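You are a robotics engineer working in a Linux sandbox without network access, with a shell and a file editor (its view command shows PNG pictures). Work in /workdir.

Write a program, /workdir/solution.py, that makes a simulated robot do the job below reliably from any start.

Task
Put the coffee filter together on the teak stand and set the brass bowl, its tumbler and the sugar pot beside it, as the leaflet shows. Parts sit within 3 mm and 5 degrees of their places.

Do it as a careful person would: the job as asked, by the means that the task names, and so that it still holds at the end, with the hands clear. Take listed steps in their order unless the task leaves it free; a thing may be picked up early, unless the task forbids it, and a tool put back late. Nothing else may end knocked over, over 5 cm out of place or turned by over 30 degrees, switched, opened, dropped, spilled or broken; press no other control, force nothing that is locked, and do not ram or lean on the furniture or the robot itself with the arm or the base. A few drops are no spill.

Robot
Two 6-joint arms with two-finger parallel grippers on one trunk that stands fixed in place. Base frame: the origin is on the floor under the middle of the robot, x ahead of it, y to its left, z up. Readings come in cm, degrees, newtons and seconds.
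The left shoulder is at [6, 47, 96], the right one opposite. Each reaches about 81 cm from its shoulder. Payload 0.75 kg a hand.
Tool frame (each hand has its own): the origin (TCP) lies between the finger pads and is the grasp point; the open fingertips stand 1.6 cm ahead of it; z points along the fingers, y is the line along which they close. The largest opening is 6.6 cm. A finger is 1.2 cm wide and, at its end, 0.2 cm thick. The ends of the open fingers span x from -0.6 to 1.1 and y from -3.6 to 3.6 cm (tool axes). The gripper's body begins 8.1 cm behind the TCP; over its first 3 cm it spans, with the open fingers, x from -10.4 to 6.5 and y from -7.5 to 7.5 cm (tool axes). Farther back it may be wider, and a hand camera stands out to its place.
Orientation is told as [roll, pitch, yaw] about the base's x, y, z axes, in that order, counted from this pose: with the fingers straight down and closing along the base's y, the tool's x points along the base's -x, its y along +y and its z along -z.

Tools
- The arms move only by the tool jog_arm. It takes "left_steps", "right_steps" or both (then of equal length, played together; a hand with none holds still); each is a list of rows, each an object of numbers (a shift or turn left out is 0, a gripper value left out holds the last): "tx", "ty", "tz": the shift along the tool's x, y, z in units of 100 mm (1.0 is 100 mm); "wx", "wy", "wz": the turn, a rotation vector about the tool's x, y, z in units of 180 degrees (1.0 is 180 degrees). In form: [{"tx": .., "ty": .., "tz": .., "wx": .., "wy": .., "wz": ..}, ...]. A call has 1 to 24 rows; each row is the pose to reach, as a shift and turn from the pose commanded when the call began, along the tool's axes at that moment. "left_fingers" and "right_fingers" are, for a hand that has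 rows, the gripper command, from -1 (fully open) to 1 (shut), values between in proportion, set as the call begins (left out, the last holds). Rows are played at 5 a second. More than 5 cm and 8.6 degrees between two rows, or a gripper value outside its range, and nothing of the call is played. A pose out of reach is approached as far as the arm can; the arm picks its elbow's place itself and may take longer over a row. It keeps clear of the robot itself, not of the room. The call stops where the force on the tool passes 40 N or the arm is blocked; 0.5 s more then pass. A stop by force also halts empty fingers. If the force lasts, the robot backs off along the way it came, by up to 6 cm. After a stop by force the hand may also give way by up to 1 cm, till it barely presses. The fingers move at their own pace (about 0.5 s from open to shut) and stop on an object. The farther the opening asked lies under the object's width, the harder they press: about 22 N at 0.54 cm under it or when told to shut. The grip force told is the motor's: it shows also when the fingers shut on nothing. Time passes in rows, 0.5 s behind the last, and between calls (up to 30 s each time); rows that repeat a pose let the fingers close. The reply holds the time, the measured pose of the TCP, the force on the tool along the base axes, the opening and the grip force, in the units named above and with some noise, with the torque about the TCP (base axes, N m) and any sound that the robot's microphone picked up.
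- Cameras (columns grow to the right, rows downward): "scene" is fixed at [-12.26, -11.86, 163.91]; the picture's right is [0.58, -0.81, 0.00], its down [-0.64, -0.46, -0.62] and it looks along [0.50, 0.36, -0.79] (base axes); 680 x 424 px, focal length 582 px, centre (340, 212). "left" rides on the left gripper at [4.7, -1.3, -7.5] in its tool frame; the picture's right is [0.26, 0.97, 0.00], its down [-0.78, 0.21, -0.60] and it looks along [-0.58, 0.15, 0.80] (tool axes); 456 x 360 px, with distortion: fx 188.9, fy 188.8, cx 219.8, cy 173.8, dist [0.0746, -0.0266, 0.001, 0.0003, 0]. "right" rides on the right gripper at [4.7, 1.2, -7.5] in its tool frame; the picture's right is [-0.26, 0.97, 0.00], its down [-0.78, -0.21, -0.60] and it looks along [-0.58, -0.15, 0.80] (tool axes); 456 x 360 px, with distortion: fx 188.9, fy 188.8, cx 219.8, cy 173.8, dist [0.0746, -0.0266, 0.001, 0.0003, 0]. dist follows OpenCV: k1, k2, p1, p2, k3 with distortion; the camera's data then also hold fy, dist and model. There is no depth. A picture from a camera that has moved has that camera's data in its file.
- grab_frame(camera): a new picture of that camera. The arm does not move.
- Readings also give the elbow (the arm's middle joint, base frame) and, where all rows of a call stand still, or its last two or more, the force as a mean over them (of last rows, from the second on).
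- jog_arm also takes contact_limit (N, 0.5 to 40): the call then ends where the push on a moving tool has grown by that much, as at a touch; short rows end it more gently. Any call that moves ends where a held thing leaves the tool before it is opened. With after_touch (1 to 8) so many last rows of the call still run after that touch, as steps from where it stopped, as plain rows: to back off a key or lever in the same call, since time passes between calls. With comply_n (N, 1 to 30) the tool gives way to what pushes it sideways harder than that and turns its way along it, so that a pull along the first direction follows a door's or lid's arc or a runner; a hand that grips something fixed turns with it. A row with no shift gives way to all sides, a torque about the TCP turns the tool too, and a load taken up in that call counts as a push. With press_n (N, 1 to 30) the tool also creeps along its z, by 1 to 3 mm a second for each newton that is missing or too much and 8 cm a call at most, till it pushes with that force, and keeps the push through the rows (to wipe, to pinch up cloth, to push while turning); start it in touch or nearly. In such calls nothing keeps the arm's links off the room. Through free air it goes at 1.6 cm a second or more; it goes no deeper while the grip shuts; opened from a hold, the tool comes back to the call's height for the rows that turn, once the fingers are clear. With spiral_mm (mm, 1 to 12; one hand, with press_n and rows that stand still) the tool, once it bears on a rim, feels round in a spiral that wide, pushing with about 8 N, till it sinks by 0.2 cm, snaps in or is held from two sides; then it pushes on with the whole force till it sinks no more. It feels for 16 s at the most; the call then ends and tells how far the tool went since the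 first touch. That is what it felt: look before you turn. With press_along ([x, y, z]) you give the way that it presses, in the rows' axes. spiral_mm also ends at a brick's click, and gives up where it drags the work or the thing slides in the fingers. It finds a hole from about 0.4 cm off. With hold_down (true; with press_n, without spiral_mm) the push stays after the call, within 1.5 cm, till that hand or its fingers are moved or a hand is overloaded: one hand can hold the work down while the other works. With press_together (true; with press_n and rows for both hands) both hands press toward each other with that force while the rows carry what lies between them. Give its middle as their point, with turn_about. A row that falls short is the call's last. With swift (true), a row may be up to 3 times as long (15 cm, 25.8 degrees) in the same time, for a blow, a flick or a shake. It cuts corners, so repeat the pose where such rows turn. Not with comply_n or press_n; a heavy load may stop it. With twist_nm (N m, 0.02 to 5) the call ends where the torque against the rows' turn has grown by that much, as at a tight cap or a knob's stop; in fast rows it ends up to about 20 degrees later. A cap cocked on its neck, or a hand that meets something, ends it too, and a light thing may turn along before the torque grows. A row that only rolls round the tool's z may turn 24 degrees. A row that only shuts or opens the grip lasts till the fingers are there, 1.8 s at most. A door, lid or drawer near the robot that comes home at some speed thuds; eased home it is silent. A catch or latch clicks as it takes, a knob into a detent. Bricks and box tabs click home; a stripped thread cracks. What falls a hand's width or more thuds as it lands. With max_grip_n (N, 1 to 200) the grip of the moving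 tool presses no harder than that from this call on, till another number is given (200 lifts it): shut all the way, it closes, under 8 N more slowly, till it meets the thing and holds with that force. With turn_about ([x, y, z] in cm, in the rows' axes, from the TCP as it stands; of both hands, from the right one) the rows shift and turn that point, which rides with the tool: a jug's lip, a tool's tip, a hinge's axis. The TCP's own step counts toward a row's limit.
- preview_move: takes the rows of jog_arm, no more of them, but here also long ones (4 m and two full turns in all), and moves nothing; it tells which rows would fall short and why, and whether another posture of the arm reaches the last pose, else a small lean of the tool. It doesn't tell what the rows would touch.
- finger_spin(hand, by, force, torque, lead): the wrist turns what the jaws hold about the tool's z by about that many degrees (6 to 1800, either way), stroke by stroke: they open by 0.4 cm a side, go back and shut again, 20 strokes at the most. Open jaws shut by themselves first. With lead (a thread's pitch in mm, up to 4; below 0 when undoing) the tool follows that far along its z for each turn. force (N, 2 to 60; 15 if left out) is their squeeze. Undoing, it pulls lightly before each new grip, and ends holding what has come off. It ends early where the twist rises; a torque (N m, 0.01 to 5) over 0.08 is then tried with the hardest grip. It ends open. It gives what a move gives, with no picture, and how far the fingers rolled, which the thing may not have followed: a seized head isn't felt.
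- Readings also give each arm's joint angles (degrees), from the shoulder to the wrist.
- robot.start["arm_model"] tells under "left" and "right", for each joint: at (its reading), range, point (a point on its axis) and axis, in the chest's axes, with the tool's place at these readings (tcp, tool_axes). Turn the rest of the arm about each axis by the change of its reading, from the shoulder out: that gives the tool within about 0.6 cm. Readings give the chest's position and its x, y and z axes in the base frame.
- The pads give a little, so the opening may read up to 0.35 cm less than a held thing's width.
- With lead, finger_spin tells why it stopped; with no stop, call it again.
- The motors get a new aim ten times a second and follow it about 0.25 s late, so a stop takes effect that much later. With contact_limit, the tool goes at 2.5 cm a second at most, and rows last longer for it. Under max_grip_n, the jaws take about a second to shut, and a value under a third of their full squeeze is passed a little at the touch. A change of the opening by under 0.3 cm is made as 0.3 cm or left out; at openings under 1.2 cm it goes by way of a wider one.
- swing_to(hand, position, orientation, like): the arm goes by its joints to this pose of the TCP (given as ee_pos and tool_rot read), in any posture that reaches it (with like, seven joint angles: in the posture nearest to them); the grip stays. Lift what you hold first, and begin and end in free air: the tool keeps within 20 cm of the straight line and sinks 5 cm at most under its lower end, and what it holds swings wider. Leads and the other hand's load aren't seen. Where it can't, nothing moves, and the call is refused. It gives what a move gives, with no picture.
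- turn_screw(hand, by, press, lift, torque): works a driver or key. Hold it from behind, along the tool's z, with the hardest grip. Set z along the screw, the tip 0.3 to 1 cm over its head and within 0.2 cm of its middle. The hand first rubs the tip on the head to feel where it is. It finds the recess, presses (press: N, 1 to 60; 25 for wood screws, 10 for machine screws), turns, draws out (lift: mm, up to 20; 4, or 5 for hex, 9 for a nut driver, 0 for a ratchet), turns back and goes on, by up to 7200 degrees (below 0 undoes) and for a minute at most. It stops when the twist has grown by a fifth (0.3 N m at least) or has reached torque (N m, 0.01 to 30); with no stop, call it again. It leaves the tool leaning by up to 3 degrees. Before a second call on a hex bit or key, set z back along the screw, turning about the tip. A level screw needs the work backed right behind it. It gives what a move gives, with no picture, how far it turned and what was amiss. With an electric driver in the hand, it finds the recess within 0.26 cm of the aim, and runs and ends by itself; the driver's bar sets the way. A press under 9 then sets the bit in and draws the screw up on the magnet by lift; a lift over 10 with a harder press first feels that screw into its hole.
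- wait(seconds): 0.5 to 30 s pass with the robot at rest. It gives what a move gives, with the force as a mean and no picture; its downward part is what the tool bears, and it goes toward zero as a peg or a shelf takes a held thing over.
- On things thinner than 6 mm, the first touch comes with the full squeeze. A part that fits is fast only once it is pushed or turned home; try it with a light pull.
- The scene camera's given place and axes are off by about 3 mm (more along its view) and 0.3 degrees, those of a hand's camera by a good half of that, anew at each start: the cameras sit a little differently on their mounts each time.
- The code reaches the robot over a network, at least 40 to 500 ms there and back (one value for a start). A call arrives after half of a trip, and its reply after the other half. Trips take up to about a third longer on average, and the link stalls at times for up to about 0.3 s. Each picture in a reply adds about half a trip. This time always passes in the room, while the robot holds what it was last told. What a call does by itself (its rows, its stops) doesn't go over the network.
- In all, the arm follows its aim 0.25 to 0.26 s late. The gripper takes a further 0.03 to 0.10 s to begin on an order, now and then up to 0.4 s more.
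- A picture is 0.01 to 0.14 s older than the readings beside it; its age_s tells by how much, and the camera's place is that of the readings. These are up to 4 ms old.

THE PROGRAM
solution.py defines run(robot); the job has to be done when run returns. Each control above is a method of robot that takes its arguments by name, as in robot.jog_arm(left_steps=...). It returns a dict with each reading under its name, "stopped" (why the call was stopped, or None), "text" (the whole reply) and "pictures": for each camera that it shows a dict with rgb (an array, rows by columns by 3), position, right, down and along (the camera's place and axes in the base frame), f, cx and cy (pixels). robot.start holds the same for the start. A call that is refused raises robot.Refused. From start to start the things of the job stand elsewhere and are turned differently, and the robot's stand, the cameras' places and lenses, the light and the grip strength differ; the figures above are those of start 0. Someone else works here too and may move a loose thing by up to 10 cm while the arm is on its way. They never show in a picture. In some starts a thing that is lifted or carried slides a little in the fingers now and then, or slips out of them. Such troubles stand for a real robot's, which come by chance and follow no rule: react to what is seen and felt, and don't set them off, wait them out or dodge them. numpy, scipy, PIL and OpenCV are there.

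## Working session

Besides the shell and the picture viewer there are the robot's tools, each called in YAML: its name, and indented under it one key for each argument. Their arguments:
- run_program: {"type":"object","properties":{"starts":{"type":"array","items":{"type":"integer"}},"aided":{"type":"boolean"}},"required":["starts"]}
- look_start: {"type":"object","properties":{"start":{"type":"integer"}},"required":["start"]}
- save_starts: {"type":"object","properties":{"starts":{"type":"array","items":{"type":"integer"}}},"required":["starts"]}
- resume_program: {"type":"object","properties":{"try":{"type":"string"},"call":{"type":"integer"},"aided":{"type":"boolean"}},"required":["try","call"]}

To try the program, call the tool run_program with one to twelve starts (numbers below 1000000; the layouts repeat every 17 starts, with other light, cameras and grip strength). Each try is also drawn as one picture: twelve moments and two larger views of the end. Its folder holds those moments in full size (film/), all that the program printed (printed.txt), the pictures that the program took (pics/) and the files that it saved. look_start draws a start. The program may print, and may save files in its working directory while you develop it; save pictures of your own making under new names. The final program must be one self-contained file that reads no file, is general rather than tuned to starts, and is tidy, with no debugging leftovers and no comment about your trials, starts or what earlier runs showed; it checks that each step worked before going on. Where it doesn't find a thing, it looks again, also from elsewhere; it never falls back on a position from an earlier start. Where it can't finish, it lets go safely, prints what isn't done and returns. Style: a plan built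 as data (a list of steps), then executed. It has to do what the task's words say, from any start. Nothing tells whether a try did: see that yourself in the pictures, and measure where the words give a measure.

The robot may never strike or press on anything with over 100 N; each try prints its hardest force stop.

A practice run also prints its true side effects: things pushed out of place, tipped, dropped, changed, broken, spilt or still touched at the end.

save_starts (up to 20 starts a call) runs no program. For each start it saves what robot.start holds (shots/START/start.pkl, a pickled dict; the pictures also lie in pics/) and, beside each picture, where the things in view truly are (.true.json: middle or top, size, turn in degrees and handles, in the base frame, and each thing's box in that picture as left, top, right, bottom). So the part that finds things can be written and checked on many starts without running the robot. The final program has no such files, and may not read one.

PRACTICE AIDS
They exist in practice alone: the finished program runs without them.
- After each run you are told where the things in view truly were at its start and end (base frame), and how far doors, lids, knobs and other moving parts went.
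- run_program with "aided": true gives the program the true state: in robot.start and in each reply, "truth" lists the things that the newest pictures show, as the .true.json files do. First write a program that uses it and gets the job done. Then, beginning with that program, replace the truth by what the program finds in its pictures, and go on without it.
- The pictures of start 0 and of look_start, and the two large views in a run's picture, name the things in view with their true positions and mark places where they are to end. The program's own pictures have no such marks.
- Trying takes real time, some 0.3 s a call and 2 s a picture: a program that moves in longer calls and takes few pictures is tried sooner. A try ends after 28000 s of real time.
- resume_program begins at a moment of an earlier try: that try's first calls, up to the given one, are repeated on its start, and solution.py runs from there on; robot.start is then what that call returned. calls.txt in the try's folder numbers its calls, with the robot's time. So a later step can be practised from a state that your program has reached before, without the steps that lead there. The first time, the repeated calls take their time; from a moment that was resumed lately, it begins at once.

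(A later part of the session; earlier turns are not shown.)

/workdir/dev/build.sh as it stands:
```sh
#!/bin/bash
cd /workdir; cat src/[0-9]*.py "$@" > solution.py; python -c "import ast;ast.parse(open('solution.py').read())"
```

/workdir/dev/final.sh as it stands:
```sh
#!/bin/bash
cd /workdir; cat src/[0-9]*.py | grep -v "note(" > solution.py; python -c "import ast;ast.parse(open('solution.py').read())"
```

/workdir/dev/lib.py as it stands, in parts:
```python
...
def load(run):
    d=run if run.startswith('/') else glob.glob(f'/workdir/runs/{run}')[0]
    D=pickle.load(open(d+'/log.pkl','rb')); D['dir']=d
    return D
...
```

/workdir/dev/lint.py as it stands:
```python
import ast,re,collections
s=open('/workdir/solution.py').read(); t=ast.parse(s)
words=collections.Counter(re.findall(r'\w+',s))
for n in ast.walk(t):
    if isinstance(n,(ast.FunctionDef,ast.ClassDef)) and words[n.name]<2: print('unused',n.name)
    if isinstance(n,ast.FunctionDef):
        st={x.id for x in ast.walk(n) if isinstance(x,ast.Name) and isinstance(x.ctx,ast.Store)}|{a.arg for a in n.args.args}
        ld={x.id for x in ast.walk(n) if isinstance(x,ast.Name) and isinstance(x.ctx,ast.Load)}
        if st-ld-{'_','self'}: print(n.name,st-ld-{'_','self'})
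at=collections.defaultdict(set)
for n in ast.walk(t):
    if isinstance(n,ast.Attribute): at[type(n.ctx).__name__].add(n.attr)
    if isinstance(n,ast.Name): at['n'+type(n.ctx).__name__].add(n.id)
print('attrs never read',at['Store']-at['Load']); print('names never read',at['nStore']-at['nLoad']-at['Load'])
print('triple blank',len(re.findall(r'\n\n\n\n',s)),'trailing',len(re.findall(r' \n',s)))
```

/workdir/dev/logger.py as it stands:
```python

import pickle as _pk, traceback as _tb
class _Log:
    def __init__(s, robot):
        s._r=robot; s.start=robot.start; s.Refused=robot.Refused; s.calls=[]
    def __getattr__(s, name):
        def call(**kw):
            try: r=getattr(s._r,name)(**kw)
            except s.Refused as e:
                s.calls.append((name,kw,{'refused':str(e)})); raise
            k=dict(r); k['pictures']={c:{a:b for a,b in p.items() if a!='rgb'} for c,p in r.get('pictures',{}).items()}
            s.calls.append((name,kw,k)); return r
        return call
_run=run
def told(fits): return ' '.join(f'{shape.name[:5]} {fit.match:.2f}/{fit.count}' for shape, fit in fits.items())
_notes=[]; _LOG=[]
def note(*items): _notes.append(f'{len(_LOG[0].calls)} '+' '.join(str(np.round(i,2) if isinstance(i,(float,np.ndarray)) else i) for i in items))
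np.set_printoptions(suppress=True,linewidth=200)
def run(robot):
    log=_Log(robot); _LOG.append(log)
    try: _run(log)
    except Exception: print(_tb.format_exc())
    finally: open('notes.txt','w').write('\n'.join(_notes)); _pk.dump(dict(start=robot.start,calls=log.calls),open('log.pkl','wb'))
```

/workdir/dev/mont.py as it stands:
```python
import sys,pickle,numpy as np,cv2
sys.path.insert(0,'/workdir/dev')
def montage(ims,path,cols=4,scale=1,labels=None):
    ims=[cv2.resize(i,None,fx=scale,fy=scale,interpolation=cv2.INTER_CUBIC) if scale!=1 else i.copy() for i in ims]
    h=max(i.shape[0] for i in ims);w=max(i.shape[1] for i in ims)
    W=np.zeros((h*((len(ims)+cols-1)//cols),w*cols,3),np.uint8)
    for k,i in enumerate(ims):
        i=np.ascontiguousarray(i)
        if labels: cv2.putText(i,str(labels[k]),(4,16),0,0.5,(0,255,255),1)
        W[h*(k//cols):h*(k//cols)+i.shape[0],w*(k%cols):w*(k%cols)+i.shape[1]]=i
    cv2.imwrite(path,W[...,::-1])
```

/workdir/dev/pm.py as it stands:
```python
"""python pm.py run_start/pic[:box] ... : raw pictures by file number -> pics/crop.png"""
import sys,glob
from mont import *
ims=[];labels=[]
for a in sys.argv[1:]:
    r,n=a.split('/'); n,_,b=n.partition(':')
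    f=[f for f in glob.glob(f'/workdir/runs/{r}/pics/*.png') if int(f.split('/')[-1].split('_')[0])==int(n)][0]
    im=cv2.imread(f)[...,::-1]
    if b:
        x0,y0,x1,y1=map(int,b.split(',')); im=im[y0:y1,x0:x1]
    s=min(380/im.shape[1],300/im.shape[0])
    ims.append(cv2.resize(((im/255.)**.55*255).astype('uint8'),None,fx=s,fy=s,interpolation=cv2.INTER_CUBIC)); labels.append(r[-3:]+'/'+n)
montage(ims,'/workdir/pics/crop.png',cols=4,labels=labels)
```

```bash
cd /workdir; export OMP_NUM_THREADS=1 OPENBLAS_NUM_THREADS=1; python - <<'E'
import json,glob
for r,a,b in (('248',165,240),('254',110,262)):
    print(r,[ (f.split('/')[-1][:5],[round(v) for v in json.load(open(f))['position']]) for f in sorted(glob.glob(f'/workdir/runs/037_start{r}/pics/*.json'),key=lambda f:int(f.split('/')[-1].split('_')[0])) if a<=int(f.split('/')[-1].split('_')[0])<=b])
E
```

```text
248 [('165_l', [29, 17, 102]), ('167_l', [32, 19, 102]), ('169_l', [35, 20, 102]), ('171_l', [38, 21, 102]), ('174_l', [41, 22, 102]), ('176_l', [44, 24, 102]), ('177_l', [44, 24, 102]), ('179_l', [44, 24, 99]), ('182_l', [44, 23, 98]), ('186_l', [44, 24, 99]), ('189_l', [44, 24, 98]), ('192_l', [44, 24, 99]), ('195_l', [44, 23, 98]), ('199_l', [44, 23, 99]), ('203_l', [44, 23, 98]), ('207_l', [44, 23, 99]), ('210_l', [44, 23, 98]), ('214_l', [44, 23, 99]), ('217_l', [44, 23, 98]), ('219_l', [44, 23, 99]), ('221_l', [44, 23, 100]), ('223_l', [41, 27, 101]), ('226_l', [40, 30, 101]), ('228_l', [41, 31, 102]), ('230_l', [41, 30, 102]), ('232_l', [41, 30, 89]), ('239_l', [49, 27, 109])]
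254 [('112_l', [39, 12, 89]), ('119_l', [39, 12, 89]), ('126_l', [44, 12, 107]), ('129_l', [47, 12, 108]), ('136_r', [35, -11, 112]), ('139_r', [31, -4, 108]), ('145_l', [41, 15, 114]), ('147_l', [31, 5, 109]), ('150_l', [40, 12, 92]), ('152_l', [40, 12, 89]), ('158_l', [40, 12, 88]), ('161_l', [40, 12, 103]), ('163_l', [43, 13, 103]), ('165_l', [46, 13, 103]), ('167_l', [49, 14, 103]), ('168_l', [49, 14, 103]), ('170_l', [49, 14, 100]), ('180_l', [49, 14, 95]), ('184_l', [49, 14, 100]), ('195_l', [49, 14, 96]), ('198_l', [49, 14, 98]), ('200_l', [33, 1, 91]), ('202_l', [33, 2, 88]), ('211_l', [34, 2, 88]), ('218_l', [45, 12, 107]), ('220_l', [44, 12, 107]), ('226_r', [35, -11, 112]), ('228_r', [31, -4, 108]), ('234_l', [41, 15, 114]), ('236_l', [31, 5, 109]), ('238_l', [36, 2, 93]), ('240_l', [34, 2, 88]), ('249_l', [33, 2, 88]), ('251_l', [33, 2, 102]), ('253_l', [36, 4, 102]), ('255_l', [39, 5, 102]), ('257_l', [41, 6, 102]), ('259_l', [44, 8, 102]), ('262_l', [46, 9, 102])]
```

```bash
cd /workdir; B=110,70,380,290; python dev/pm.py $(for p in 248/177 248/179 248/182 248/195 248/217 248/232 248/281 248/292 254/119 254/150 254/211 254/238; do echo 037_start$p:$B; done); grep -n "" runs/037_start254/calls.txt | sed -n '103,112p;178,186p' | cut -d: -f2 | tr '\n' ';'
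```

```text
103 165.1 s jog_arm;104 165.2 s grab_frame;105 168.5 s jog_arm;106 168.7 s grab_frame;107 174.6 s jog_arm;108 176.1 s jog_arm;109 178.6 s jog_arm;110 181.1 s jog_arm;111 184.6 s jog_arm;112 184.8 s grab_frame;178 296.6 s jog_arm;179 296.7 s grab_frame;180 299.1 s jog_arm;181 300.0 s swing_to;182 301.7 s jog_arm;183 303.0 s jog_arm;184 307.3 s jog_arm;185 307.5 s grab_frame;186 310.1 s jog_arm;
```

View /workdir/pics/crop.png

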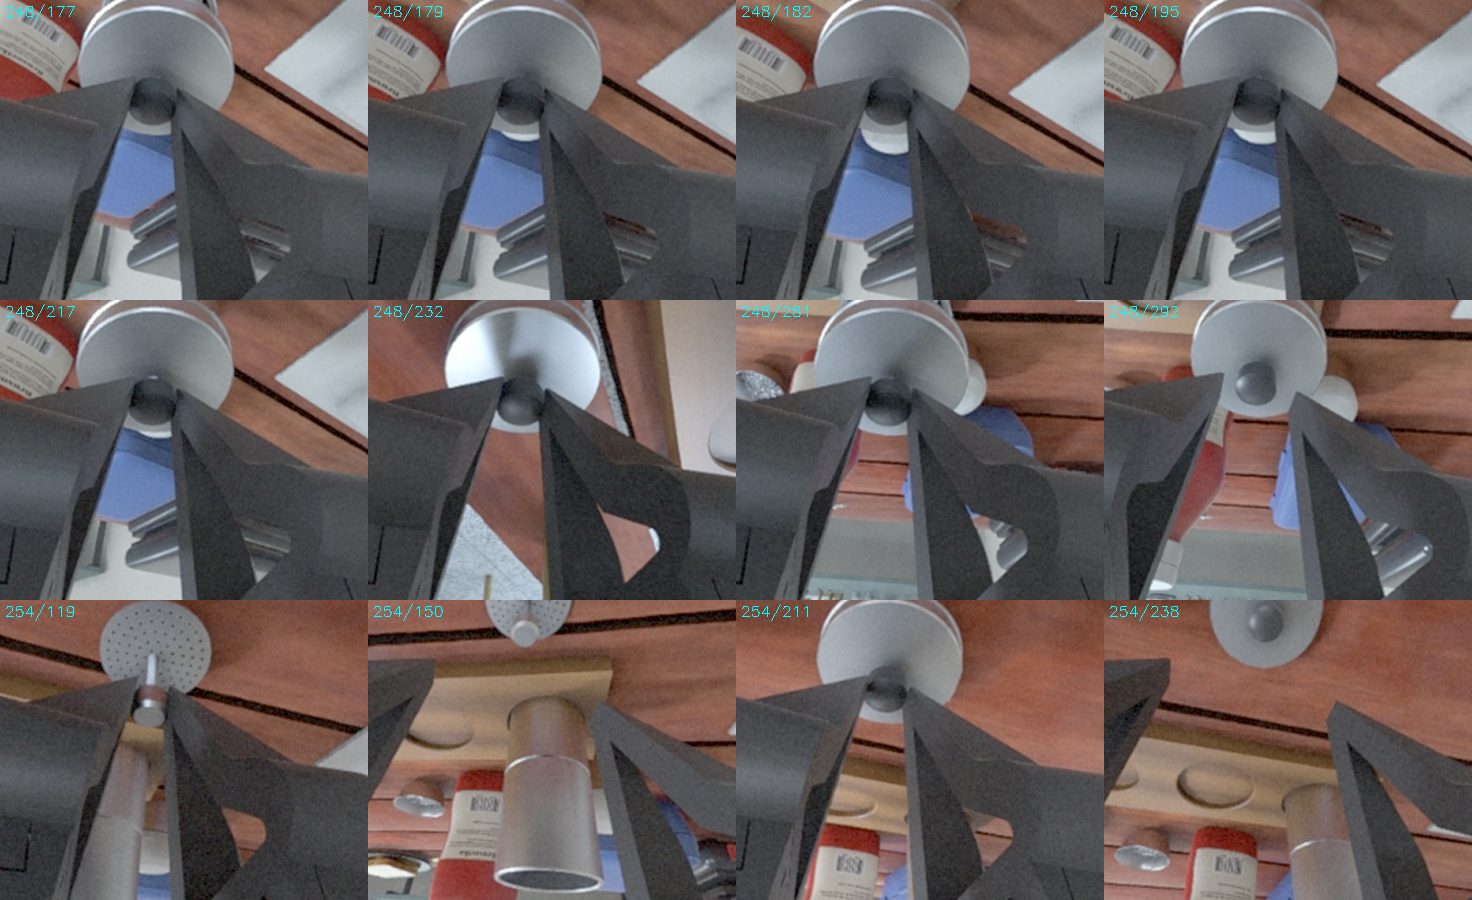

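```bash
cd /workdir; export OMP_NUM_THREADS=1 OPENBLAS_NUM_THREADS=1; dev/final.sh; python dev/lint.py | tail -3; awk 'length>100' solution.py | wc -l; rm -rf dev/src_v9; cp -r src dev/src_v9; cp solution.py dev/final_v9.py; diff dev/final_v8.py solution.py
```

```text
attrs never read set()
names never read {'_'}
triple blank 0 trailing 0
0
1107c1107,1108
<         To reach high, the hand may have to come nearer to the shoulder, or to give up its slant.
---
>         To reach high, the hand may have to give up its slant, or to come nearer to the shoulder,
>         though not nearer to the leaflet.
1111a1113
>         leftmost = max(*ends[:, 1], self.stand.place[1] + STAND.half_width)
1116c1118
<                 tops[:, 2] = height
---
>                 tops[:, 1], tops[:, 2] = tops[:, 1].clip(max=leftmost), height
```

run_program:
  starts: [258,259,260,261,262,263,264,265,266,267,268,271]

```text
start 258: the program ran to its end; ended at 462 s after 286 calls; force stops 0; side effects: none; picture: runs/039_start258/film.png
truly, at the start (base frame, cm): empty lower pot middle [50.2, 36.7, 79.0], turned -81.0 degrees; upper coffee pot middle [39.0, 35.8, 79.6], turned -90.0 degrees; coffee plunger middle [36.8, 25.9, 78.0], turned -170.0 degrees; filter lid middle [39.0, 18.1, 77.3], turned -90.0 degrees; brass bowl middle [50.0, -2.7, 78.0], turned -90.0 degrees; brass tumbler middle [37.0, 9.7, 79.7], turned -80.0 degrees; sugar pot middle [39.4, 0.4, 78.1], turned 96.0 degrees; cucumber round middle [40.8, -14.3, 77.5], turned 52.0 degrees; tomato ketchup bottle flip lid middle [62.5, 20.0, 96.0], turned to -0.0 degrees (shut 0.0, open 150.0); tomato round middle [48.2, -18.0, 77.6], turned 134.0 degrees; cucumber round middle [40.8, -21.8, 77.5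], turned 115.0 degrees; teak coffee stand middle [50.5, 17.3, 76.9], turned -90.0 degrees; small steel dip bowl middle [61.2, 0.0, 77.8], turned 90.0 degrees; dial middle [61.0, 33.0, 80.8], turned to 0.0 degrees (shut 0.0, open 355.0); tomato ketchup bottle middle [62.5, 20.0, 85.8], turned 82.0 degrees; pale wooden board middle [44.5, -25.5, 76.6], turned -90.0 degrees
truly, at the end (base frame, cm): empty lower pot middle [50.5, 26.9, 80.0], turned 154.0 degrees; upper coffee pot middle [50.5, 26.9, 85.6], turned -135.0 degrees; filter lid middle [50.5, 26.8, 89.6], turned -87.0 degrees; brass bowl middle [50.5, 17.2, 79.0], turned -12.0 degrees; brass tumbler middle [50.5, 17.2, 81.1], turned -115.0 degrees; sugar pot middle [50.5, 7.6, 79.1], turned 104.0 degrees; cucumber round middle [40.8, -36.8, 77.5], turned 139.0 degrees; leaflet middle [44.4, 63.5, 89.3], turned -90.0 degrees; cucumber round middle [40.8, -29.2, 77.5], turned -11.0 degrees; tomato round middle [48.2, -33.0, 77.6], turned -83.0 degrees; cucumber round middle [40.8, -21.8, 77.5], turned 115.0 degrees; pale wooden board middle [44.5, -25.5, 76.6], turned -90.0 degrees; tomato round middle [48.2, -25.5, 77.6], turned 6.0 degrees
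truly, parts that move: tomato ketchup bottle flip lid turns from 0 (shut) to 150 (open) degrees: -0 at the start, -0 to -0 on the way, -0 at the end; dial turns from 0 (shut) to 355 (open) degrees: 0 at the start, 0 to 0 on the way, 0 at the end; lunch box lid turns from 0 (shut) to 105 (open) degrees: -0 at the start, -0 to -0 on the way, -0 at the end
Setback: the lower pot is not where it was
All parts are in their places.

start 259: the program ran to its end; ended at 447 s after 323 calls; force stops 0; side effects: none; picture: runs/039_start259/film.png
truly, at the start (base frame, cm): empty lower pot middle [45.0, 21.9, 79.0], turned -83.0 degrees; upper coffee pot middle [30.2, 22.6, 79.6], turned -13.0 degrees; coffee plunger middle [29.7, 12.5, 78.0], turned 10.0 degrees; filter lid middle [33.2, 1.2, 77.3], turned -85.0 degrees; brass bowl middle [45.0, -17.7, 78.0], turned -90.0 degrees; brass tumbler middle [33.6, -8.1, 79.7], turned -96.0 degrees; sugar pot middle [32.6, -18.4, 78.1], turned -46.0 degrees; tomato ketchup bottle flip lid middle [57.5, 5.0, 96.0], turned to -0.0 degrees (shut 0.0, open 150.0); teak coffee stand middle [45.5, 2.3, 76.9], turned -90.0 degrees; tomato ketchup bottle middle [57.5, 5.0, 85.8], turned 82.0 degrees; cucumber round middle [35.8, -29.3, 77.5], turned 52.0 degrees; dial middle [56.0, 18.0, 80.8], turned to 0.0 degrees (shut 0.0, open 355.0); kitchen timer middle [56.0, 18.0, 77.7], turned 90.0 degrees; tomato round middle [43.2, -33.0, 77.6], turned 134.0 degrees; cucumber round middle [35.8, -36.8, 77.5], turned 115.0 degrees; small steel dip bowl middle [56.2, -15.0, 77.8], turned 90.0 degrees
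truly, at the end (base frame, cm): empty lower pot middle [45.4, 11.8, 80.0], turned -123.0 degrees; upper coffee pot middle [45.4, 11.8, 85.6], turned -65.0 degrees; filter lid middle [45.4, 11.8, 89.6], turned -96.0 degrees; brass bowl middle [45.5, 2.2, 79.0], turned -92.0 degrees; brass tumbler middle [45.6, 2.2, 81.1], turned -126.0 degrees; sugar pot middle [45.6, -7.3, 79.1], turned -22.0 degrees; leaflet middle [39.6, 48.7, 89.3], turned -89.0 degrees; cucumber round middle [35.8, -44.2, 77.5], turned -11.0 degrees; cucumber round middle [35.8, -36.8, 77.5], turned 115.0 degrees; cucumber round middle [35.8, -51.8, 77.5], turned 139.0 degrees; cucumber round middle [35.8, -29.3, 77.5], turned 52.0 degrees; pale wooden board middle [39.5, -40.5, 76.6], turned -90.0 degrees; tomato round middle [43.2, -40.5, 77.6], turned 6.0 degrees; tomato round middle [43.2, -48.0, 77.6], turned -83.0 degrees; tomato round middle [43.2, -33.0, 77.6], turned 134.0 degrees
truly, parts that move: tomato ketchup bottle flip lid turns from 0 (shut) to 150 (open) degrees: -0 at the start, -0 to -0 on the way, -0 at the end; dial turns from 0 (shut) to 355 (open) degrees: 0 at the start, 0 to 0 on the way, 0 at the end; lunch box lid turns from 0 (shut) to 105 (open) degrees: -0 at the start, -0 to -0 on the way, -0 at the end
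All parts are in their places.

start 260: the program ran to its end; ended at 506 s after 332 calls; force stops 0; side effects: none; picture: runs/039_start260/film.png
truly, at the start (base frame, cm): empty lower pot middle [48.9, 36.2, 79.0], turned -89.0 degrees; upper coffee pot middle [38.3, 35.9, 79.6], turned 3.0 degrees; coffee plunger middle [36.5, 26.5, 78.0], turned 169.0 degrees; filter lid middle [36.4, 18.7, 77.3], turned -93.0 degrees; brass bowl middle [50.0, -2.7, 78.0], turned -90.0 degrees; brass tumbler middle [36.7, 7.1, 79.7], turned -77.0 degrees; sugar pot middle [37.4, -2.6, 78.1], turned -17.0 degrees; tomato ketchup bottle flip lid middle [62.5, 20.0, 96.0], turned to -0.0 degrees (shut 0.0, open 150.0); dial middle [61.0, 33.0, 80.8], turned to 0.0 degrees (shut 0.0, open 355.0); kitchen timer middle [61.0, 33.0, 77.7], turned 90.0 degrees; tomato ketchup bottle middle [62.5, 20.0, 85.8], turned 82.0 degrees; cucumber round middle [40.8, -14.3, 77.5], turned 52.0 degrees; teak coffee stand middle [50.5, 17.3, 76.9], turned -90.0 degrees; leaflet middle [44.4, 63.5, 89.3], turned -90.0 degrees; cucumber round middle [40.8, -21.8, 77.5], turned 115.0 degrees; tomato round middle [48.2, -18.0, 77.6], turned 134.0 degrees
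truly, at the end (base frame, cm): empty lower pot middle [50.4, 26.8, 80.0], turned -115.0 degrees; upper coffee pot middle [50.5, 26.9, 85.6], turned -41.0 degrees; filter lid middle [50.5, 26.8, 89.6], turned -117.0 degrees; brass bowl middle [50.5, 17.2, 79.0], turned -10.0 degrees; brass tumbler middle [50.4, 17.2, 81.1], turned -101.0 degrees; sugar pot middle [50.5, 7.6, 79.1], turned -4.0 degrees; cucumber round middle [40.8, -36.8, 77.5], turned 139.0 degrees; cucumber round middle [40.8, -29.2, 77.5], turned -11.0 degrees; leaflet middle [44.4, 63.5, 89.3], turned -90.0 degrees; tomato round middle [48.2, -33.0, 77.6], turned -83.0 degrees; cucumber round middle [40.8, -21.8, 77.5], turned 115.0 degrees; pale wooden board middle [44.5, -25.5, 76.6], turned -90.0 degrees; tomato round middle [48.2, -25.5, 77.6], turned 6.0 degrees
truly, parts that move: tomato ketchup bottle flip lid turns from 0 (shut) to 150 (open) degrees: -0 at the start, -0 to -0 on the way, -0 at the end; dial turns from 0 (shut) to 355 (open) degrees: 0 at the start, 0 to 0 on the way, 0 at the end; lunch box lid turns from 0 (shut) to 105 (open) degrees: -0 at the start, -0 to -0 on the way, -0 at the end; sandwich press switch turns from -7 (shut) to 7 (open) degrees: -7 at the start, -7 to -7 on the way, -7 at the end
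Setback: the lower pot is not where it was
Setback: the left arm was stopped: stopped in row 10 (left hand): the held thing left the tool; the commanded pose is now the measured one
All parts are in their places.

start 261: the program ran to its end; ended at 608 s after 407 calls; force stops 0; side effects: none; picture: runs/039_start261/film.png
truly, at the start (base frame, cm): empty lower pot middle [44.5, 20.8, 79.0], turned -90.0 degrees; upper coffee pot middle [34.1, 20.3, 79.6], turned -86.0 degrees; coffee plunger middle [32.4, 11.0, 78.0], turned -99.0 degrees; filter lid middle [31.8, 1.2, 77.3], turned -98.0 degrees; brass bowl middle [45.2, -18.3, 78.0], turned -90.0 degrees; brass tumbler middle [31.7, -8.8, 79.7], turned -87.0 degrees; sugar pot middle [31.2, -20.6, 78.1], turned -76.0 degrees; cucumber round middle [35.8, -29.3, 77.5], turned 52.0 degrees; tomato round middle [43.2, -33.0, 77.6], turned 134.0 degrees; small steel dip bowl middle [56.2, -15.0, 77.8], turned 90.0 degrees; tomato ketchup bottle flip lid middle [57.5, 5.0, 96.0], turned to -0.0 degrees (shut 0.0, open 150.0); cucumber round middle [35.8, -36.8, 77.5], turned 115.0 degrees; teak coffee stand middle [45.5, 2.3, 76.9], turned -90.0 degrees; tomato round middle [43.2, -40.5, 77.6], turned 6.0 degrees; pale wooden board middle [39.5, -40.5, 76.6], turned -90.0 degrees; tomato ketchup bottle middle [57.5, 5.0, 85.8], turned 82.0 degrees
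truly, at the end (base frame, cm): empty lower pot middle [45.4, 11.9, 80.0], turned -124.0 degrees; upper coffee pot middle [45.4, 11.9, 85.6], turned -150.0 degrees; filter lid middle [45.4, 11.9, 89.6], turned -112.0 degrees; brass bowl middle [45.5, 2.2, 79.0], turned -72.0 degrees; brass tumbler middle [45.6, 2.2, 81.1], turned -117.0 degrees; sugar pot middle [45.4, -7.4, 79.1], turned -51.0 degrees; leaflet middle [39.4, 48.5, 89.3], turned -90.0 degrees; cucumber round middle [35.8, -44.2, 77.5], turned -11.0 degrees; cucumber round middle [35.8, -36.8, 77.5], turned 115.0 degrees; cucumber round middle [35.8, -51.8, 77.5], turned 139.0 degrees; cucumber round middle [35.8, -29.3, 77.5], turned 52.0 degrees; pale wooden board middle [39.5, -40.5, 76.6], turned -90.0 degrees; tomato round middle [43.2, -40.5, 77.6], turned 6.0 degrees; tomato round middle [43.2, -48.0, 77.6], turned -83.0 degrees; tomato round middle [43.2, -33.0, 77.6], turned 134.0 degrees
truly, parts that move: tomato ketchup bottle flip lid turns from 0 (shut) to 150 (open) degrees: -0 at the start, -0 to -0 on the way, -0 at the end; dial turns from 0 (shut) to 355 (open) degrees: 0 at the start, 0 to 0 on the way, 0 at the end; lunch box lid turns from 0 (shut) to 105 (open) degrees: -0 at the start, -0 to -0 on the way, -0 at the end
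Setback: the brass bowl does not go into its seat
All parts are in their places.

start 262: the program ran to its end; ended at 652 s after 445 calls; force stops 0; side effects: none; picture: runs/039_start262/film.png
truly, at the start (base frame, cm): empty lower pot middle [43.3, 22.5, 79.0], turned -170.0 degrees; upper coffee pot middle [34.0, 20.8, 79.6], turned -90.0 degrees; coffee plunger middle [33.0, 13.3, 78.0], turned -4.0 degrees; filter lid middle [33.6, 3.7, 77.3], turned -83.0 degrees; brass bowl middle [45.7, -18.2, 78.0], turned -93.0 degrees; brass tumbler middle [34.5, -7.3, 79.7], turned -82.0 degrees; sugar pot middle [32.7, -15.9, 78.1], turned 88.0 degrees; cucumber round middle [35.8, -29.3, 77.5], turned 52.0 degrees; tomato round middle [43.2, -33.0, 77.6], turned 134.0 degrees; tomato ketchup bottle flip lid middle [57.5, 5.0, 96.0], turned to -0.0 degrees (shut 0.0, open 150.0); teak coffee stand middle [45.5, 2.3, 76.9], turned -90.0 degrees; cucumber round middle [35.8, -36.8, 77.5], turned 115.0 degrees; small steel dip bowl middle [56.2, -15.0, 77.8], turned 90.0 degrees; tomato ketchup bottle middle [57.5, 5.0, 85.8], turned 82.0 degrees; pale wooden board middle [39.5, -40.5, 76.6], turned -90.0 degrees; tomato round middle [43.2, -40.5, 77.6], turned 6.0 degrees
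truly, at the end (base frame, cm): empty lower pot middle [45.2, 12.0, 80.0], turned 149.0 degrees; upper coffee pot middle [45.2, 12.0, 85.6], turned -130.0 degrees; filter lid middle [45.2, 12.0, 89.6], turned -65.0 degrees; brass bowl middle [45.4, 2.2, 79.0], turned -163.0 degrees; brass tumbler middle [45.4, 2.2, 81.1], turned -111.0 degrees; sugar pot middle [45.4, -7.4, 79.1], turned 113.0 degrees; leaflet middle [39.4, 48.5, 89.3], turned -90.0 degrees; cucumber round middle [35.8, -44.2, 77.5], turned -11.0 degrees; cucumber round middle [35.8, -36.8, 77.5], turned 115.0 degrees; cucumber round middle [35.8, -51.8, 77.5], turned 139.0 degrees; pale wooden board middle [39.5, -40.5, 76.6], turned -90.0 degrees; cucumber round middle [35.8, -29.3, 77.5], turned 52.0 degrees; tomato round middle [43.2, -40.5, 77.6], turned 6.0 degrees; tomato round middle [43.2, -48.0, 77.6], turned -83.0 degrees; tomato round middle [43.2, -33.0, 77.6], turned 134.0 degrees
truly, parts that move: tomato ketchup bottle flip lid turns from 0 (shut) to 150 (open) degrees: -0 at the start, -0 to -0 on the way, -0 at the end; dial turns from 0 (shut) to 355 (open) degrees: 0 at the start, 0 to 0 on the way, 0 at the end; lunch box lid turns from 0 (shut) to 105 (open) degrees: -0 at the start, -0 to -0 on the way, -0 at the end
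Setback: the brass bowl is not where it was
Setback: the brass bowl does not go into its seat
All parts are in their places.

start 263: the program ran to its end; ended at 413 s after 294 calls; force stops 0; side effects: none; picture: runs/039_start263/film.png
truly, at the start (base frame, cm): empty lower pot middle [47.1, 31.8, 79.0], turned -94.0 degrees; upper coffee pot middle [34.0, 30.8, 79.6], turned -90.0 degrees; coffee plunger middle [30.5, 22.8, 78.0], turned -33.0 degrees; filter lid middle [33.4, 11.4, 77.3], turned -71.0 degrees; brass bowl middle [45.0, -7.7, 78.0], turned -90.0 degrees; brass tumbler middle [33.8, 0.8, 79.7], turned -84.0 degrees; sugar pot middle [34.7, -7.8, 78.1], turned -156.0 degrees; cucumber round middle [35.8, -19.3, 77.5], turned 52.0 degrees; tomato ketchup bottle flip lid middle [57.5, 15.0, 96.0], turned to -0.0 degrees (shut 0.0, open 150.0); tomato round middle [43.2, -23.0, 77.6], turned 134.0 degrees; cucumber round middle [35.8, -26.8, 77.5], turned 115.0 degrees; small steel dip bowl middle [56.2, -5.0, 77.8], turned 90.0 degrees; teak coffee stand middle [45.5, 12.3, 76.9], turned -90.0 degrees; tomato ketchup bottle middle [57.5, 15.0, 85.8], turned 82.0 degrees; dial middle [56.0, 28.0, 80.8], turned to 0.0 degrees (shut 0.0, open 355.0); pale wooden board middle [39.5, -30.5, 76.6], turned -90.0 degrees
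truly, at the end (base frame, cm): empty lower pot middle [45.4, 22.0, 80.0], turned -137.0 degrees; upper coffee pot middle [45.5, 22.0, 85.6], turned -134.0 degrees; filter lid middle [45.5, 22.0, 89.6], turned -55.0 degrees; brass bowl middle [45.5, 12.2, 79.0], turned 10.0 degrees; brass tumbler middle [45.6, 12.2, 81.1], turned -103.0 degrees; sugar pot middle [45.5, 2.6, 79.1], turned -116.0 degrees; leaflet middle [39.4, 58.5, 89.3], turned -90.0 degrees; cucumber round middle [35.8, -41.8, 77.5], turned 139.0 degrees; cucumber round middle [35.8, -34.2, 77.5], turned -11.0 degrees; cucumber round middle [35.8, -26.8, 77.5], turned 115.0 degrees; tomato round middle [43.2, -38.0, 77.6], turned -83.0 degrees; pale wooden board middle [39.5, -30.5, 76.6], turned -90.0 degrees; tomato round middle [43.2, -30.5, 77.6], turned 6.0 degrees; cucumber round middle [35.8, -19.3, 77.5], turned 52.0 degrees; tomato round middle [43.2, -23.0, 77.6], turned 134.0 degrees
truly, parts that move: tomato ketchup bottle flip lid turns from 0 (shut) to 150 (open) degrees: -0 at the start, -0 to -0 on the way, -0 at the end; dial turns from 0 (shut) to 355 (open) degrees: 0 at the start, 0 to 0 on the way, 0 at the end; lunch box lid turns from 0 (shut) to 105 (open) degrees: -0 at the start, -0 to -0 on the way, -0 at the end
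All parts are in their places.

start 264: the program ran to its end; ended at 525 s after 322 calls; force stops 0; side effects: none; picture: runs/039_start264/film.png
truly, at the start (base frame, cm): empty lower pot middle [44.5, 30.8, 79.0], turned -90.0 degrees; upper coffee pot middle [30.5, 31.7, 79.6], turned 30.0 degrees; coffee plunger middle [33.1, 21.7, 78.0], turned -99.0 degrees; filter lid middle [31.9, 11.7, 77.3], turned -95.0 degrees; brass bowl middle [45.4, -9.3, 78.0], turned 90.0 degrees; brass tumbler middle [32.6, 1.3, 79.7], turned -83.0 degrees; sugar pot middle [32.2, -11.5, 78.1], turned -175.0 degrees; tomato ketchup bottle flip lid middle [57.5, 15.0, 96.0], turned to -0.0 degrees (shut 0.0, open 150.0); cucumber round middle [35.8, -19.3, 77.5], turned 52.0 degrees; dial middle [56.0, 28.0, 80.8], turned to 0.0 degrees (shut 0.0, open 355.0); kitchen timer middle [56.0, 28.0, 77.7], turned 90.0 degrees; tomato ketchup bottle middle [57.5, 15.0, 85.8], turned 82.0 degrees; tomato round middle [43.2, -23.0, 77.6], turned 134.0 degrees; teak coffee stand middle [45.5, 12.3, 76.9], turned -90.0 degrees; small steel dip bowl middle [56.2, -5.0, 77.8], turned 90.0 degrees; cucumber round middle [35.8, -26.8, 77.5], turned 115.0 degrees
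truly, at the end (base frame, cm): empty lower pot middle [45.4, 21.8, 80.0], turned -134.0 degrees; upper coffee pot middle [45.3, 21.8, 85.6], turned -14.0 degrees; filter lid middle [45.3, 21.8, 89.6], turned -89.0 degrees; brass bowl middle [45.4, 12.3, 79.0], turned 129.0 degrees; brass tumbler middle [45.4, 12.3, 81.1], turned -105.0 degrees; sugar pot middle [45.3, 2.6, 79.1], turned -144.0 degrees; leaflet middle [39.4, 58.5, 89.3], turned -90.0 degrees; cucumber round middle [35.8, -41.8, 77.5], turned 139.0 degrees; cucumber round middle [35.8, -34.2, 77.5], turned -11.0 degrees; cucumber round middle [35.8, -26.8, 77.5], turned 115.0 degrees; tomato round middle [43.2, -38.0, 77.6], turned -83.0 degrees; pale wooden board middle [39.5, -30.5, 76.6], turned -90.0 degrees; tomato round middle [43.2, -30.5, 77.6], turned 6.0 degrees; cucumber round middle [35.8, -19.3, 77.5], turned 52.0 degrees; tomato round middle [43.2, -23.0, 77.6], turned 134.0 degrees
truly, parts that move: tomato ketchup bottle flip lid turns from 0 (shut) to 150 (open) degrees: -0 at the start, -0 to -0 on the way, -0 at the end; dial turns from 0 (shut) to 355 (open) degrees: 0 at the start, 0 to 0 on the way, 0 at the end; lunch box lid turns from 0 (shut) to 105 (open) degrees: -0 at the start, -0 to -0 on the way, -0 at the end
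Setback: the brass tumbler is not where it was
All parts are in their places.

start 265: the program ran to its end; ended at 529 s after 351 calls; force stops 0; side effects: none; picture: runs/039_start265/film.png
truly, at the start (base frame, cm): empty lower pot middle [50.9, 37.4, 79.0], turned -115.0 degrees; upper coffee pot middle [36.7, 35.3, 79.6], turned 149.0 degrees; coffee plunger middle [36.3, 25.8, 78.0], turned -97.0 degrees; filter lid middle [36.6, 17.7, 77.3], turned 92.0 degrees; brass bowl middle [50.0, -2.7, 78.0], turned -90.0 degrees; brass tumbler middle [36.3, 9.7, 79.7], turned -89.0 degrees; sugar pot middle [35.2, -1.0, 78.1], turned 73.0 degrees; cucumber round middle [40.8, -14.3, 77.5], turned 52.0 degrees; cucumber round middle [40.8, -21.8, 77.5], turned 115.0 degrees; tomato round middle [48.2, -18.0, 77.6], turned 134.0 degrees; pale wooden board middle [44.5, -25.5, 76.6], turned -90.0 degrees; tomato round middle [48.2, -25.5, 77.6], turned 6.0 degrees; cucumber round middle [40.8, -29.2, 77.5], turned -11.0 degrees; small steel dip bowl middle [61.2, 0.0, 77.8], turned 90.0 degrees; tomato ketchup bottle flip lid middle [62.5, 20.0, 96.0], turned to -0.0 degrees (shut 0.0, open 150.0); teak coffee stand middle [50.5, 17.3, 76.9], turned -90.0 degrees
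truly, at the end (base frame, cm): empty lower pot middle [50.5, 26.9, 80.0], turned -149.0 degrees; upper coffee pot middle [50.5, 26.9, 85.6], turned 161.0 degrees; filter lid middle [50.5, 26.8, 89.6], turned 149.0 degrees; brass bowl middle [50.5, 17.2, 79.0], turned -10.0 degrees; brass tumbler middle [50.5, 17.3, 81.1], turned -111.0 degrees; sugar pot middle [50.5, 7.8, 79.1], turned 83.0 degrees; cucumber round middle [40.8, -36.8, 77.5], turned 139.0 degrees; cucumber round middle [40.8, -29.2, 77.5], turned -11.0 degrees; leaflet middle [44.4, 63.5, 89.3], turned -90.0 degrees; tomato round middle [48.2, -33.0, 77.6], turned -83.0 degrees; cucumber round middle [40.8, -21.8, 77.5], turned 115.0 degrees; pale wooden board middle [44.5, -25.5, 76.6], turned -90.0 degrees; tomato round middle [48.2, -25.5, 77.6], turned 6.0 degrees
truly, parts that move: tomato ketchup bottle flip lid turns from 0 (shut) to 150 (open) degrees: -0 at the start, -0 to -0 on the way, -0 at the end; dial turns from 0 (shut) to 355 (open) degrees: 0 at the start, 0 to 0 on the way, 0 at the end; lunch box lid turns from 0 (shut) to 105 (open) degrees: -0 at the start, -0 to -0 on the way, -0 at the end
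Setback: the left arm was stopped: stopped in row 8 (left hand): the held thing left the tool; the commanded pose is now the measured one
Setback: the left arm was stopped: stopped in row 8 (left hand): the held thing left the tool; the commanded pose is now the measured one
All parts are in their places.

start 266: the program ran to its end; ended at 574 s after 340 calls; force stops 0; side effects: none; picture: runs/039_start266/film.png
truly, at the start (base frame, cm): empty lower pot middle [54.1, 21.4, 79.0], turned -89.0 degrees; upper coffee pot middle [44.0, 20.8, 79.6], turned -90.0 degrees; coffee plunger middle [42.0, 10.6, 78.0], turned -98.0 degrees; filter lid middle [44.2, 2.6, 77.3], turned -94.0 degrees; brass bowl middle [55.0, -17.7, 78.0], turned -90.0 degrees; brass tumbler middle [44.3, -5.9, 79.7], turned -84.0 degrees; sugar pot middle [45.0, -16.3, 78.1], turned -171.0 degrees; tomato ketchup bottle flip lid middle [67.5, 5.0, 96.0], turned to -0.0 degrees (shut 0.0, open 150.0); cucumber round middle [45.8, -29.2, 77.5], turned 52.0 degrees; teak coffee stand middle [55.5, 2.3, 76.9], turned -90.0 degrees; dial middle [66.0, 18.0, 80.8], turned to 0.0 degrees (shut 0.0, open 355.0); leaflet middle [49.4, 48.5, 89.3], turned -90.0 degrees; tomato ketchup bottle middle [67.5, 5.0, 85.8], turned 82.0 degrees; kitchen timer middle [66.0, 18.0, 77.7], turned 90.0 degrees; cucumber round middle [45.8, -36.7, 77.5], turned 115.0 degrees; tomato round middle [53.2, -33.0, 77.6], turned 134.0 degrees
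truly, at the end (base frame, cm): empty lower pot middle [55.6, 11.9, 80.0], turned -133.0 degrees; upper coffee pot middle [55.6, 11.9, 85.6], turned -151.0 degrees; filter lid middle [55.5, 11.9, 89.6], turned -110.0 degrees; brass bowl middle [55.5, 2.2, 79.0], turned -92.0 degrees; brass tumbler middle [55.5, 2.3, 81.1], turned -59.0 degrees; sugar pot middle [55.4, -7.3, 79.1], turned -152.0 degrees; leaflet middle [49.4, 48.5, 89.3], turned -90.0 degrees; cucumber round middle [45.8, -44.2, 77.5], turned -11.0 degrees; cucumber round middle [45.8, -36.7, 77.5], turned 115.0 degrees; cucumber round middle [45.8, -51.7, 77.5], turned 139.0 degrees; cucumber round middle [45.8, -29.2, 77.5], turned 52.0 degrees; pale wooden board middle [49.5, -40.5, 76.6], turned -90.0 degrees; tomato round middle [53.2, -40.5, 77.6], turned 6.0 degrees; tomato round middle [53.2, -47.9, 77.6], turned -83.0 degrees; tomato round middle [53.2, -33.0, 77.6], turned 134.0 degrees
truly, parts that move: tomato ketchup bottle flip lid turns from 0 (shut) to 150 (open) degrees: -0 at the start, -0 to -0 on the way, -0 at the end; dial turns from 0 (shut) to 355 (open) degrees: 0 at the start, 0 to 0 on the way, 0 at the end; lunch box lid turns from 0 (shut) to 105 (open) degrees: -0 at the start, -0 to -0 on the way, -0 at the end; sandwich press switch turns from -7 (shut) to 7 (open) degrees: -7 at the start, -7 to -7 on the way, -7 at the end
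Setback: the lower pot is not where it was
Setback: the sugar pot does not sit right
All parts are in their places.

start 267: the program ran to its end; ended at 445 s after 286 calls; force stops 0; side effects: none; picture: runs/039_start267/film.png
truly, at the start (base frame, cm): empty lower pot middle [49.4, 36.5, 79.0], turned -102.0 degrees; upper coffee pot middle [36.9, 34.0, 79.6], turned -4.0 degrees; coffee plunger middle [36.6, 25.7, 78.0], turned -156.0 degrees; filter lid middle [37.4, 17.8, 77.3], turned -89.0 degrees; brass bowl middle [50.0, -2.7, 78.0], turned -90.0 degrees; brass tumbler middle [38.3, 8.6, 79.7], turned -73.0 degrees; sugar pot middle [35.8, -5.3, 78.1], turned 43.0 degrees; cucumber round middle [40.8, -14.3, 77.5], turned 52.0 degrees; cucumber round middle [40.8, -21.8, 77.5], turned 115.0 degrees; tomato round middle [48.2, -18.0, 77.6], turned 134.0 degrees; teak coffee stand middle [50.5, 17.3, 76.9], turned -90.0 degrees; pale wooden board middle [44.5, -25.5, 76.6], turned -90.0 degrees; small steel dip bowl middle [61.2, 0.0, 77.8], turned 90.0 degrees; tomato round middle [48.2, -25.5, 77.6], turned 6.0 degrees; cucumber round middle [40.8, -29.2, 77.5], turned -11.0 degrees; tomato ketchup bottle flip lid middle [62.5, 20.0, 96.0], turned to -0.0 degrees (shut 0.0, open 150.0)
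truly, at the end (base frame, cm): empty lower pot middle [50.4, 27.0, 80.0], turned -118.0 degrees; upper coffee pot middle [50.4, 27.0, 85.6], turned -48.0 degrees; filter lid middle [50.4, 26.9, 89.6], turned -103.0 degrees; brass bowl middle [50.5, 17.2, 79.0], turned -11.0 degrees; brass tumbler middle [50.6, 17.2, 81.1], turned -109.0 degrees; sugar pot middle [50.5, 7.7, 79.1], turned 71.0 degrees; cucumber round middle [40.8, -36.8, 77.5], turned 139.0 degrees; leaflet middle [44.4, 63.5, 89.3], turned -90.0 degrees; cucumber round middle [40.8, -29.2, 77.5], turned -11.0 degrees; tomato round middle [48.2, -33.0, 77.6], turned -83.0 degrees; cucumber round middle [40.8, -21.8, 77.5], turned 115.0 degrees; pale wooden board middle [44.5, -25.5, 76.6], turned -90.0 degrees; tomato round middle [48.2, -25.5, 77.6], turned 6.0 degrees
truly, parts that move: tomato ketchup bottle flip lid turns from 0 (shut) to 150 (open) degrees: -0 at the start, -0 to -0 on the way, -0 at the end; dial turns from 0 (shut) to 355 (open) degrees: 0 at the start, 0 to 0.1 on the way, 0.1 at the end; lunch box lid turns from 0 (shut) to 105 (open) degrees: -0 at the start, -0 to -0 on the way, -0 at the end; sandwich press switch turns from -7 (shut) to 7 (open) degrees: -7 at the start, -7 to -7 on the way, -7 at the end
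Setback: the lower pot is not where it was
All parts are in their places.

start 268: the program ran to its end; ended at 817 s after 392 calls; force stops 0; side effects: none; picture: runs/039_start268/film.png
truly, at the start (base frame, cm): empty lower pot middle [48.8, 37.1, 79.0], turned -83.0 degrees; upper coffee pot middle [39.4, 35.3, 79.6], turned -87.0 degrees; coffee plunger middle [37.3, 27.2, 78.0], turned -53.0 degrees; filter lid middle [36.9, 16.4, 77.3], turned -81.0 degrees; brass bowl middle [50.0, -2.7, 78.0], turned -90.0 degrees; brass tumbler middle [38.6, 5.6, 79.7], turned -112.0 degrees; sugar pot middle [37.5, -5.7, 78.1], turned -150.0 degrees; cucumber round middle [40.8, -14.2, 77.5], turned 52.0 degrees; tomato round middle [48.2, -18.0, 77.6], turned 134.0 degrees; cucumber round middle [40.8, -21.7, 77.5], turned 115.0 degrees; teak coffee stand middle [50.5, 17.3, 76.9], turned -90.0 degrees; dial middle [61.0, 33.0, 80.8], turned to 0.0 degrees (shut 0.0, open 355.0); small steel dip bowl middle [61.2, 0.0, 77.8], turned 90.0 degrees; pale wooden board middle [44.5, -25.5, 76.6], turned -90.0 degrees; tomato round middle [48.2, -25.5, 77.6], turned 6.0 degrees; leaflet middle [44.6, 63.8, 89.3], turned -91.0 degrees
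truly, at the end (base frame, cm): empty lower pot middle [50.4, 26.9, 80.0], turned -128.0 degrees; upper coffee pot middle [50.4, 26.9, 85.6], turned -93.0 degrees; filter lid middle [50.4, 26.9, 89.6], turned -94.0 degrees; brass bowl middle [50.5, 17.2, 79.0], turned -4.0 degrees; brass tumbler middle [50.5, 17.3, 81.1], turned -150.0 degrees; sugar pot middle [50.5, 7.7, 79.1], turned -123.0 degrees; cucumber round middle [40.8, -36.8, 77.5], turned 139.0 degrees; leaflet middle [44.6, 63.8, 89.3], turned -91.0 degrees; tomato round middle [48.2, -32.9, 77.6], turned -83.0 degrees; cucumber round middle [40.8, -21.7, 77.5], turned 115.0 degrees; pale wooden board middle [44.5, -25.5, 76.6], turned -90.0 degrees; tomato round middle [48.2, -25.5, 77.6], turned 6.0 degrees; cucumber round middle [40.8, -14.2, 77.5], turned 52.0 degrees
truly, parts that move: dial turns from 0 (shut) to 355 (open) degrees: 0 at the start, 0 to 0 on the way, 0 at the end; tomato ketchup bottle flip lid turns from 0 (shut) to 150 (open) degrees: -0 at the start, -0 to -0 on the way, -0 at the end; lunch box lid turns from 0 (shut) to 105 (open) degrees: -0 at the start, -0 to -0 on the way, -0 at the end
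Setback: the upper pot does not sit right
Setback: the lower pot is not where it was
Setback: the lower pot is not where it was
All parts are in their places.

start 271: the program ran to its end; ended at 675 s after 381 calls; force stops 0; side effects: none; picture: runs/039_start271/film.png
truly, at the start (base frame, cm): empty lower pot middle [53.7, 22.5, 79.0], turned -85.0 degrees; upper coffee pot middle [44.0, 20.8, 79.6], turned -90.0 degrees; coffee plunger middle [45.4, 12.7, 78.0], turned -86.0 degrees; filter lid middle [40.2, 3.2, 77.3], turned -172.0 degrees; brass bowl middle [55.9, -17.8, 78.0], turned -89.0 degrees; brass tumbler middle [42.1, -10.1, 79.7], turned -103.0 degrees; sugar pot middle [42.2, -18.9, 78.1], turned 73.0 degrees; cucumber round middle [45.8, -29.3, 77.5], turned 52.0 degrees; tomato ketchup bottle flip lid middle [67.5, 5.0, 96.0], turned to -0.0 degrees (shut 0.0, open 150.0); teak coffee stand middle [55.5, 2.3, 76.9], turned -90.0 degrees; leaflet middle [49.4, 48.5, 89.3], turned -90.0 degrees; cucumber round middle [45.8, -36.8, 77.5], turned 115.0 degrees; dial middle [66.0, 18.0, 80.8], turned to 0.0 degrees (shut 0.0, open 355.0); tomato ketchup bottle middle [67.5, 5.0, 85.8], turned 82.0 degrees
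truly, at the end (base frame, cm): empty lower pot middle [55.3, 11.9, 80.0], turned -119.0 degrees; upper coffee pot middle [55.2, 11.9, 85.6], turned -118.0 degrees; filter lid middle [55.3, 11.9, 89.6], turned -178.0 degrees; brass bowl middle [55.4, 2.3, 79.0], turned -60.0 degrees; brass tumbler middle [55.5, 2.4, 81.1], turned -69.0 degrees; sugar pot middle [55.3, -7.3, 79.1], turned 97.0 degrees; leaflet middle [49.4, 48.5, 89.3], turned -90.0 degrees; cucumber round middle [45.8, -44.2, 77.5], turned -11.0 degrees; cucumber round middle [45.8, -36.8, 77.5], turned 115.0 degrees; cucumber round middle [45.8, -51.8, 77.5], turned 139.0 degrees; cucumber round middle [45.8, -29.3, 77.5], turned 52.0 degrees; pale wooden board middle [49.5, -40.5, 76.6], turned -90.0 degrees; tomato round middle [53.2, -40.5, 77.6], turned 6.0 degrees; tomato round middle [53.2, -48.0, 77.6], turned -83.0 degrees; tomato round middle [53.2, -33.0, 77.6], turned 134.0 degrees
truly, parts that move: tomato ketchup bottle flip lid turns from 0 (shut) to 150 (open) degrees: -0 at the start, -0 to -0 on the way, -0 at the end; dial turns from 0 (shut) to 355 (open) degrees: 0 at the start, 0 to 0 on the way, 0 at the end; lunch box lid turns from 0 (shut) to 105 (open) degrees: -0 at the start, -0 to -0 on the way, -0 at the end
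Setback: the left arm was stopped: stopped in row 7 (left hand): the held thing left the tool; the commanded pose is now the measured one
Setback: the right arm was stopped: stopped in row 2 (right hand): the held thing left the tool; the commanded pose is now the measured one
All parts are in their places.
```

```bash
cd /workdir; dev/build.sh dev/logger.py; cat dev/se.py; cat dev/ev.py
```

```text
"""seating trials: measured against true offsets"""
from lib import *
import re
Z={'lower pot':80.0,'upper pot':85.6,'plunger':87.0,'lid':89.6,'brass bowl':79.0,'brass tumbler':81.1,'sugar pot':79.1}
Y={'lower pot':9.6,'upper pot':9.6,'plunger':9.6,'lid':9.6,'brass bowl':0,'brass tumbler':0,'sugar pot':-9.6}
NM={p.name:n for p,n in NAMES.items()}
rows=[]
for pat in sys.argv[1:]:
  for d in sorted(glob.glob('/workdir/runs/'+pat)):
    try: D=load(d)
    except Exception: continue
    L=open(d+'/notes.txt').read().split('\n'); part=None
    for k,l in enumerate(L):
        g=re.match(r'(\d+) grasp (\D+?) [\d.-]+ ',l)
        if g: part=g[2]; n=0
        if re.match(r'\d+ seat ',l) and 'off' in L[k+1]:
            i=int(l.split()[0]); v=[float(x) for x in re.findall(r'-?\d+\.?\d*(?:e-?\d+)?',L[k+1].split('off')[1])]
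            st={}
            for c in D['calls'][:i]:
                if c[2].get('truth'): st.update(things(c[2]['truth']))
            tr=None
            if NM[part] in st and 'teak coffee stand' in st:
                tr=np.array(st[NM[part]]['centre'])-[*st['teak coffee stand']['centre'][:2],Z[part]]-[0,Y[part],0]
            rows.append((part,n,d[-12:],i,max(np.hypot(*v[:2]),np.hypot(*v[3:5])),v[2],v[6],tr)); n+=1
for part in Z:
    r=[x for x in rows if x[0]==part]; f=[x for x in r if x[1]==0]
    print(part,len(f),'first trials,',len(r)-len(f),'retries; z of first',np.percentile([x[5] for x in f],[0,10,50,90,100]).round(2))
    for x in r:
        if (x[4]>(0.16 if x[1]==0 else 0.25) or abs(x[5])>(0.67 if part=='plunger' else .28) or x[6]>3.5): print('    ',x[1:4],'xy %.2f z %.2f tilt %.1f'%x[4:7],'true',x[7])
"""python ev.py RUN [from to]: per call: arm pose, opening and true changes"""
from lib import *
D=load(sys.argv[1]); lo,hi=(map(int,sys.argv[2:4]) if len(sys.argv)>2 else (0,0))
last={k:v for k,v in things(D['start']['truth']).items()}
short=lambda k:k.split()[-1] if 'pot' not in k else k.split()[-2 if 'empty' in k else 0]
for i,(n,kw,r) in enumerate(D['calls'],1):
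    ch=[]
    for k,v in things(r.get('truth') or []).items():
        if 'round' in k: continue
        if k in last and (length(np.subtract(v['centre'],last[k]['centre']))>.15 or abs(v.get('tilt',0)-last[k].get('tilt',0))>2):
            if lo<=i<=hi or k not in NAMES.values(): ch.append(f"{short(k)}{v['centre']}t{v.get('tilt')}y{v.get('yaw',0):.0f}")
            last[k]=v
        last.setdefault(k,v)
    s=kw.get('hand') or kw.get('camera') or ('left' if 'left_steps' in kw else 'right')
    if lo<=i<=hi or ch:
        print(i,n[:4],s[0],*([r[s+'_ee_pos'],np.round(r[s+'_tool_rot']).astype(int),r[s+'_opening'],'F%.0f'%length(r[s+'_contact_force'])] if s+'_ee_pos' in r else []),*ch,(r.get('stopped') or '')[:60])
```

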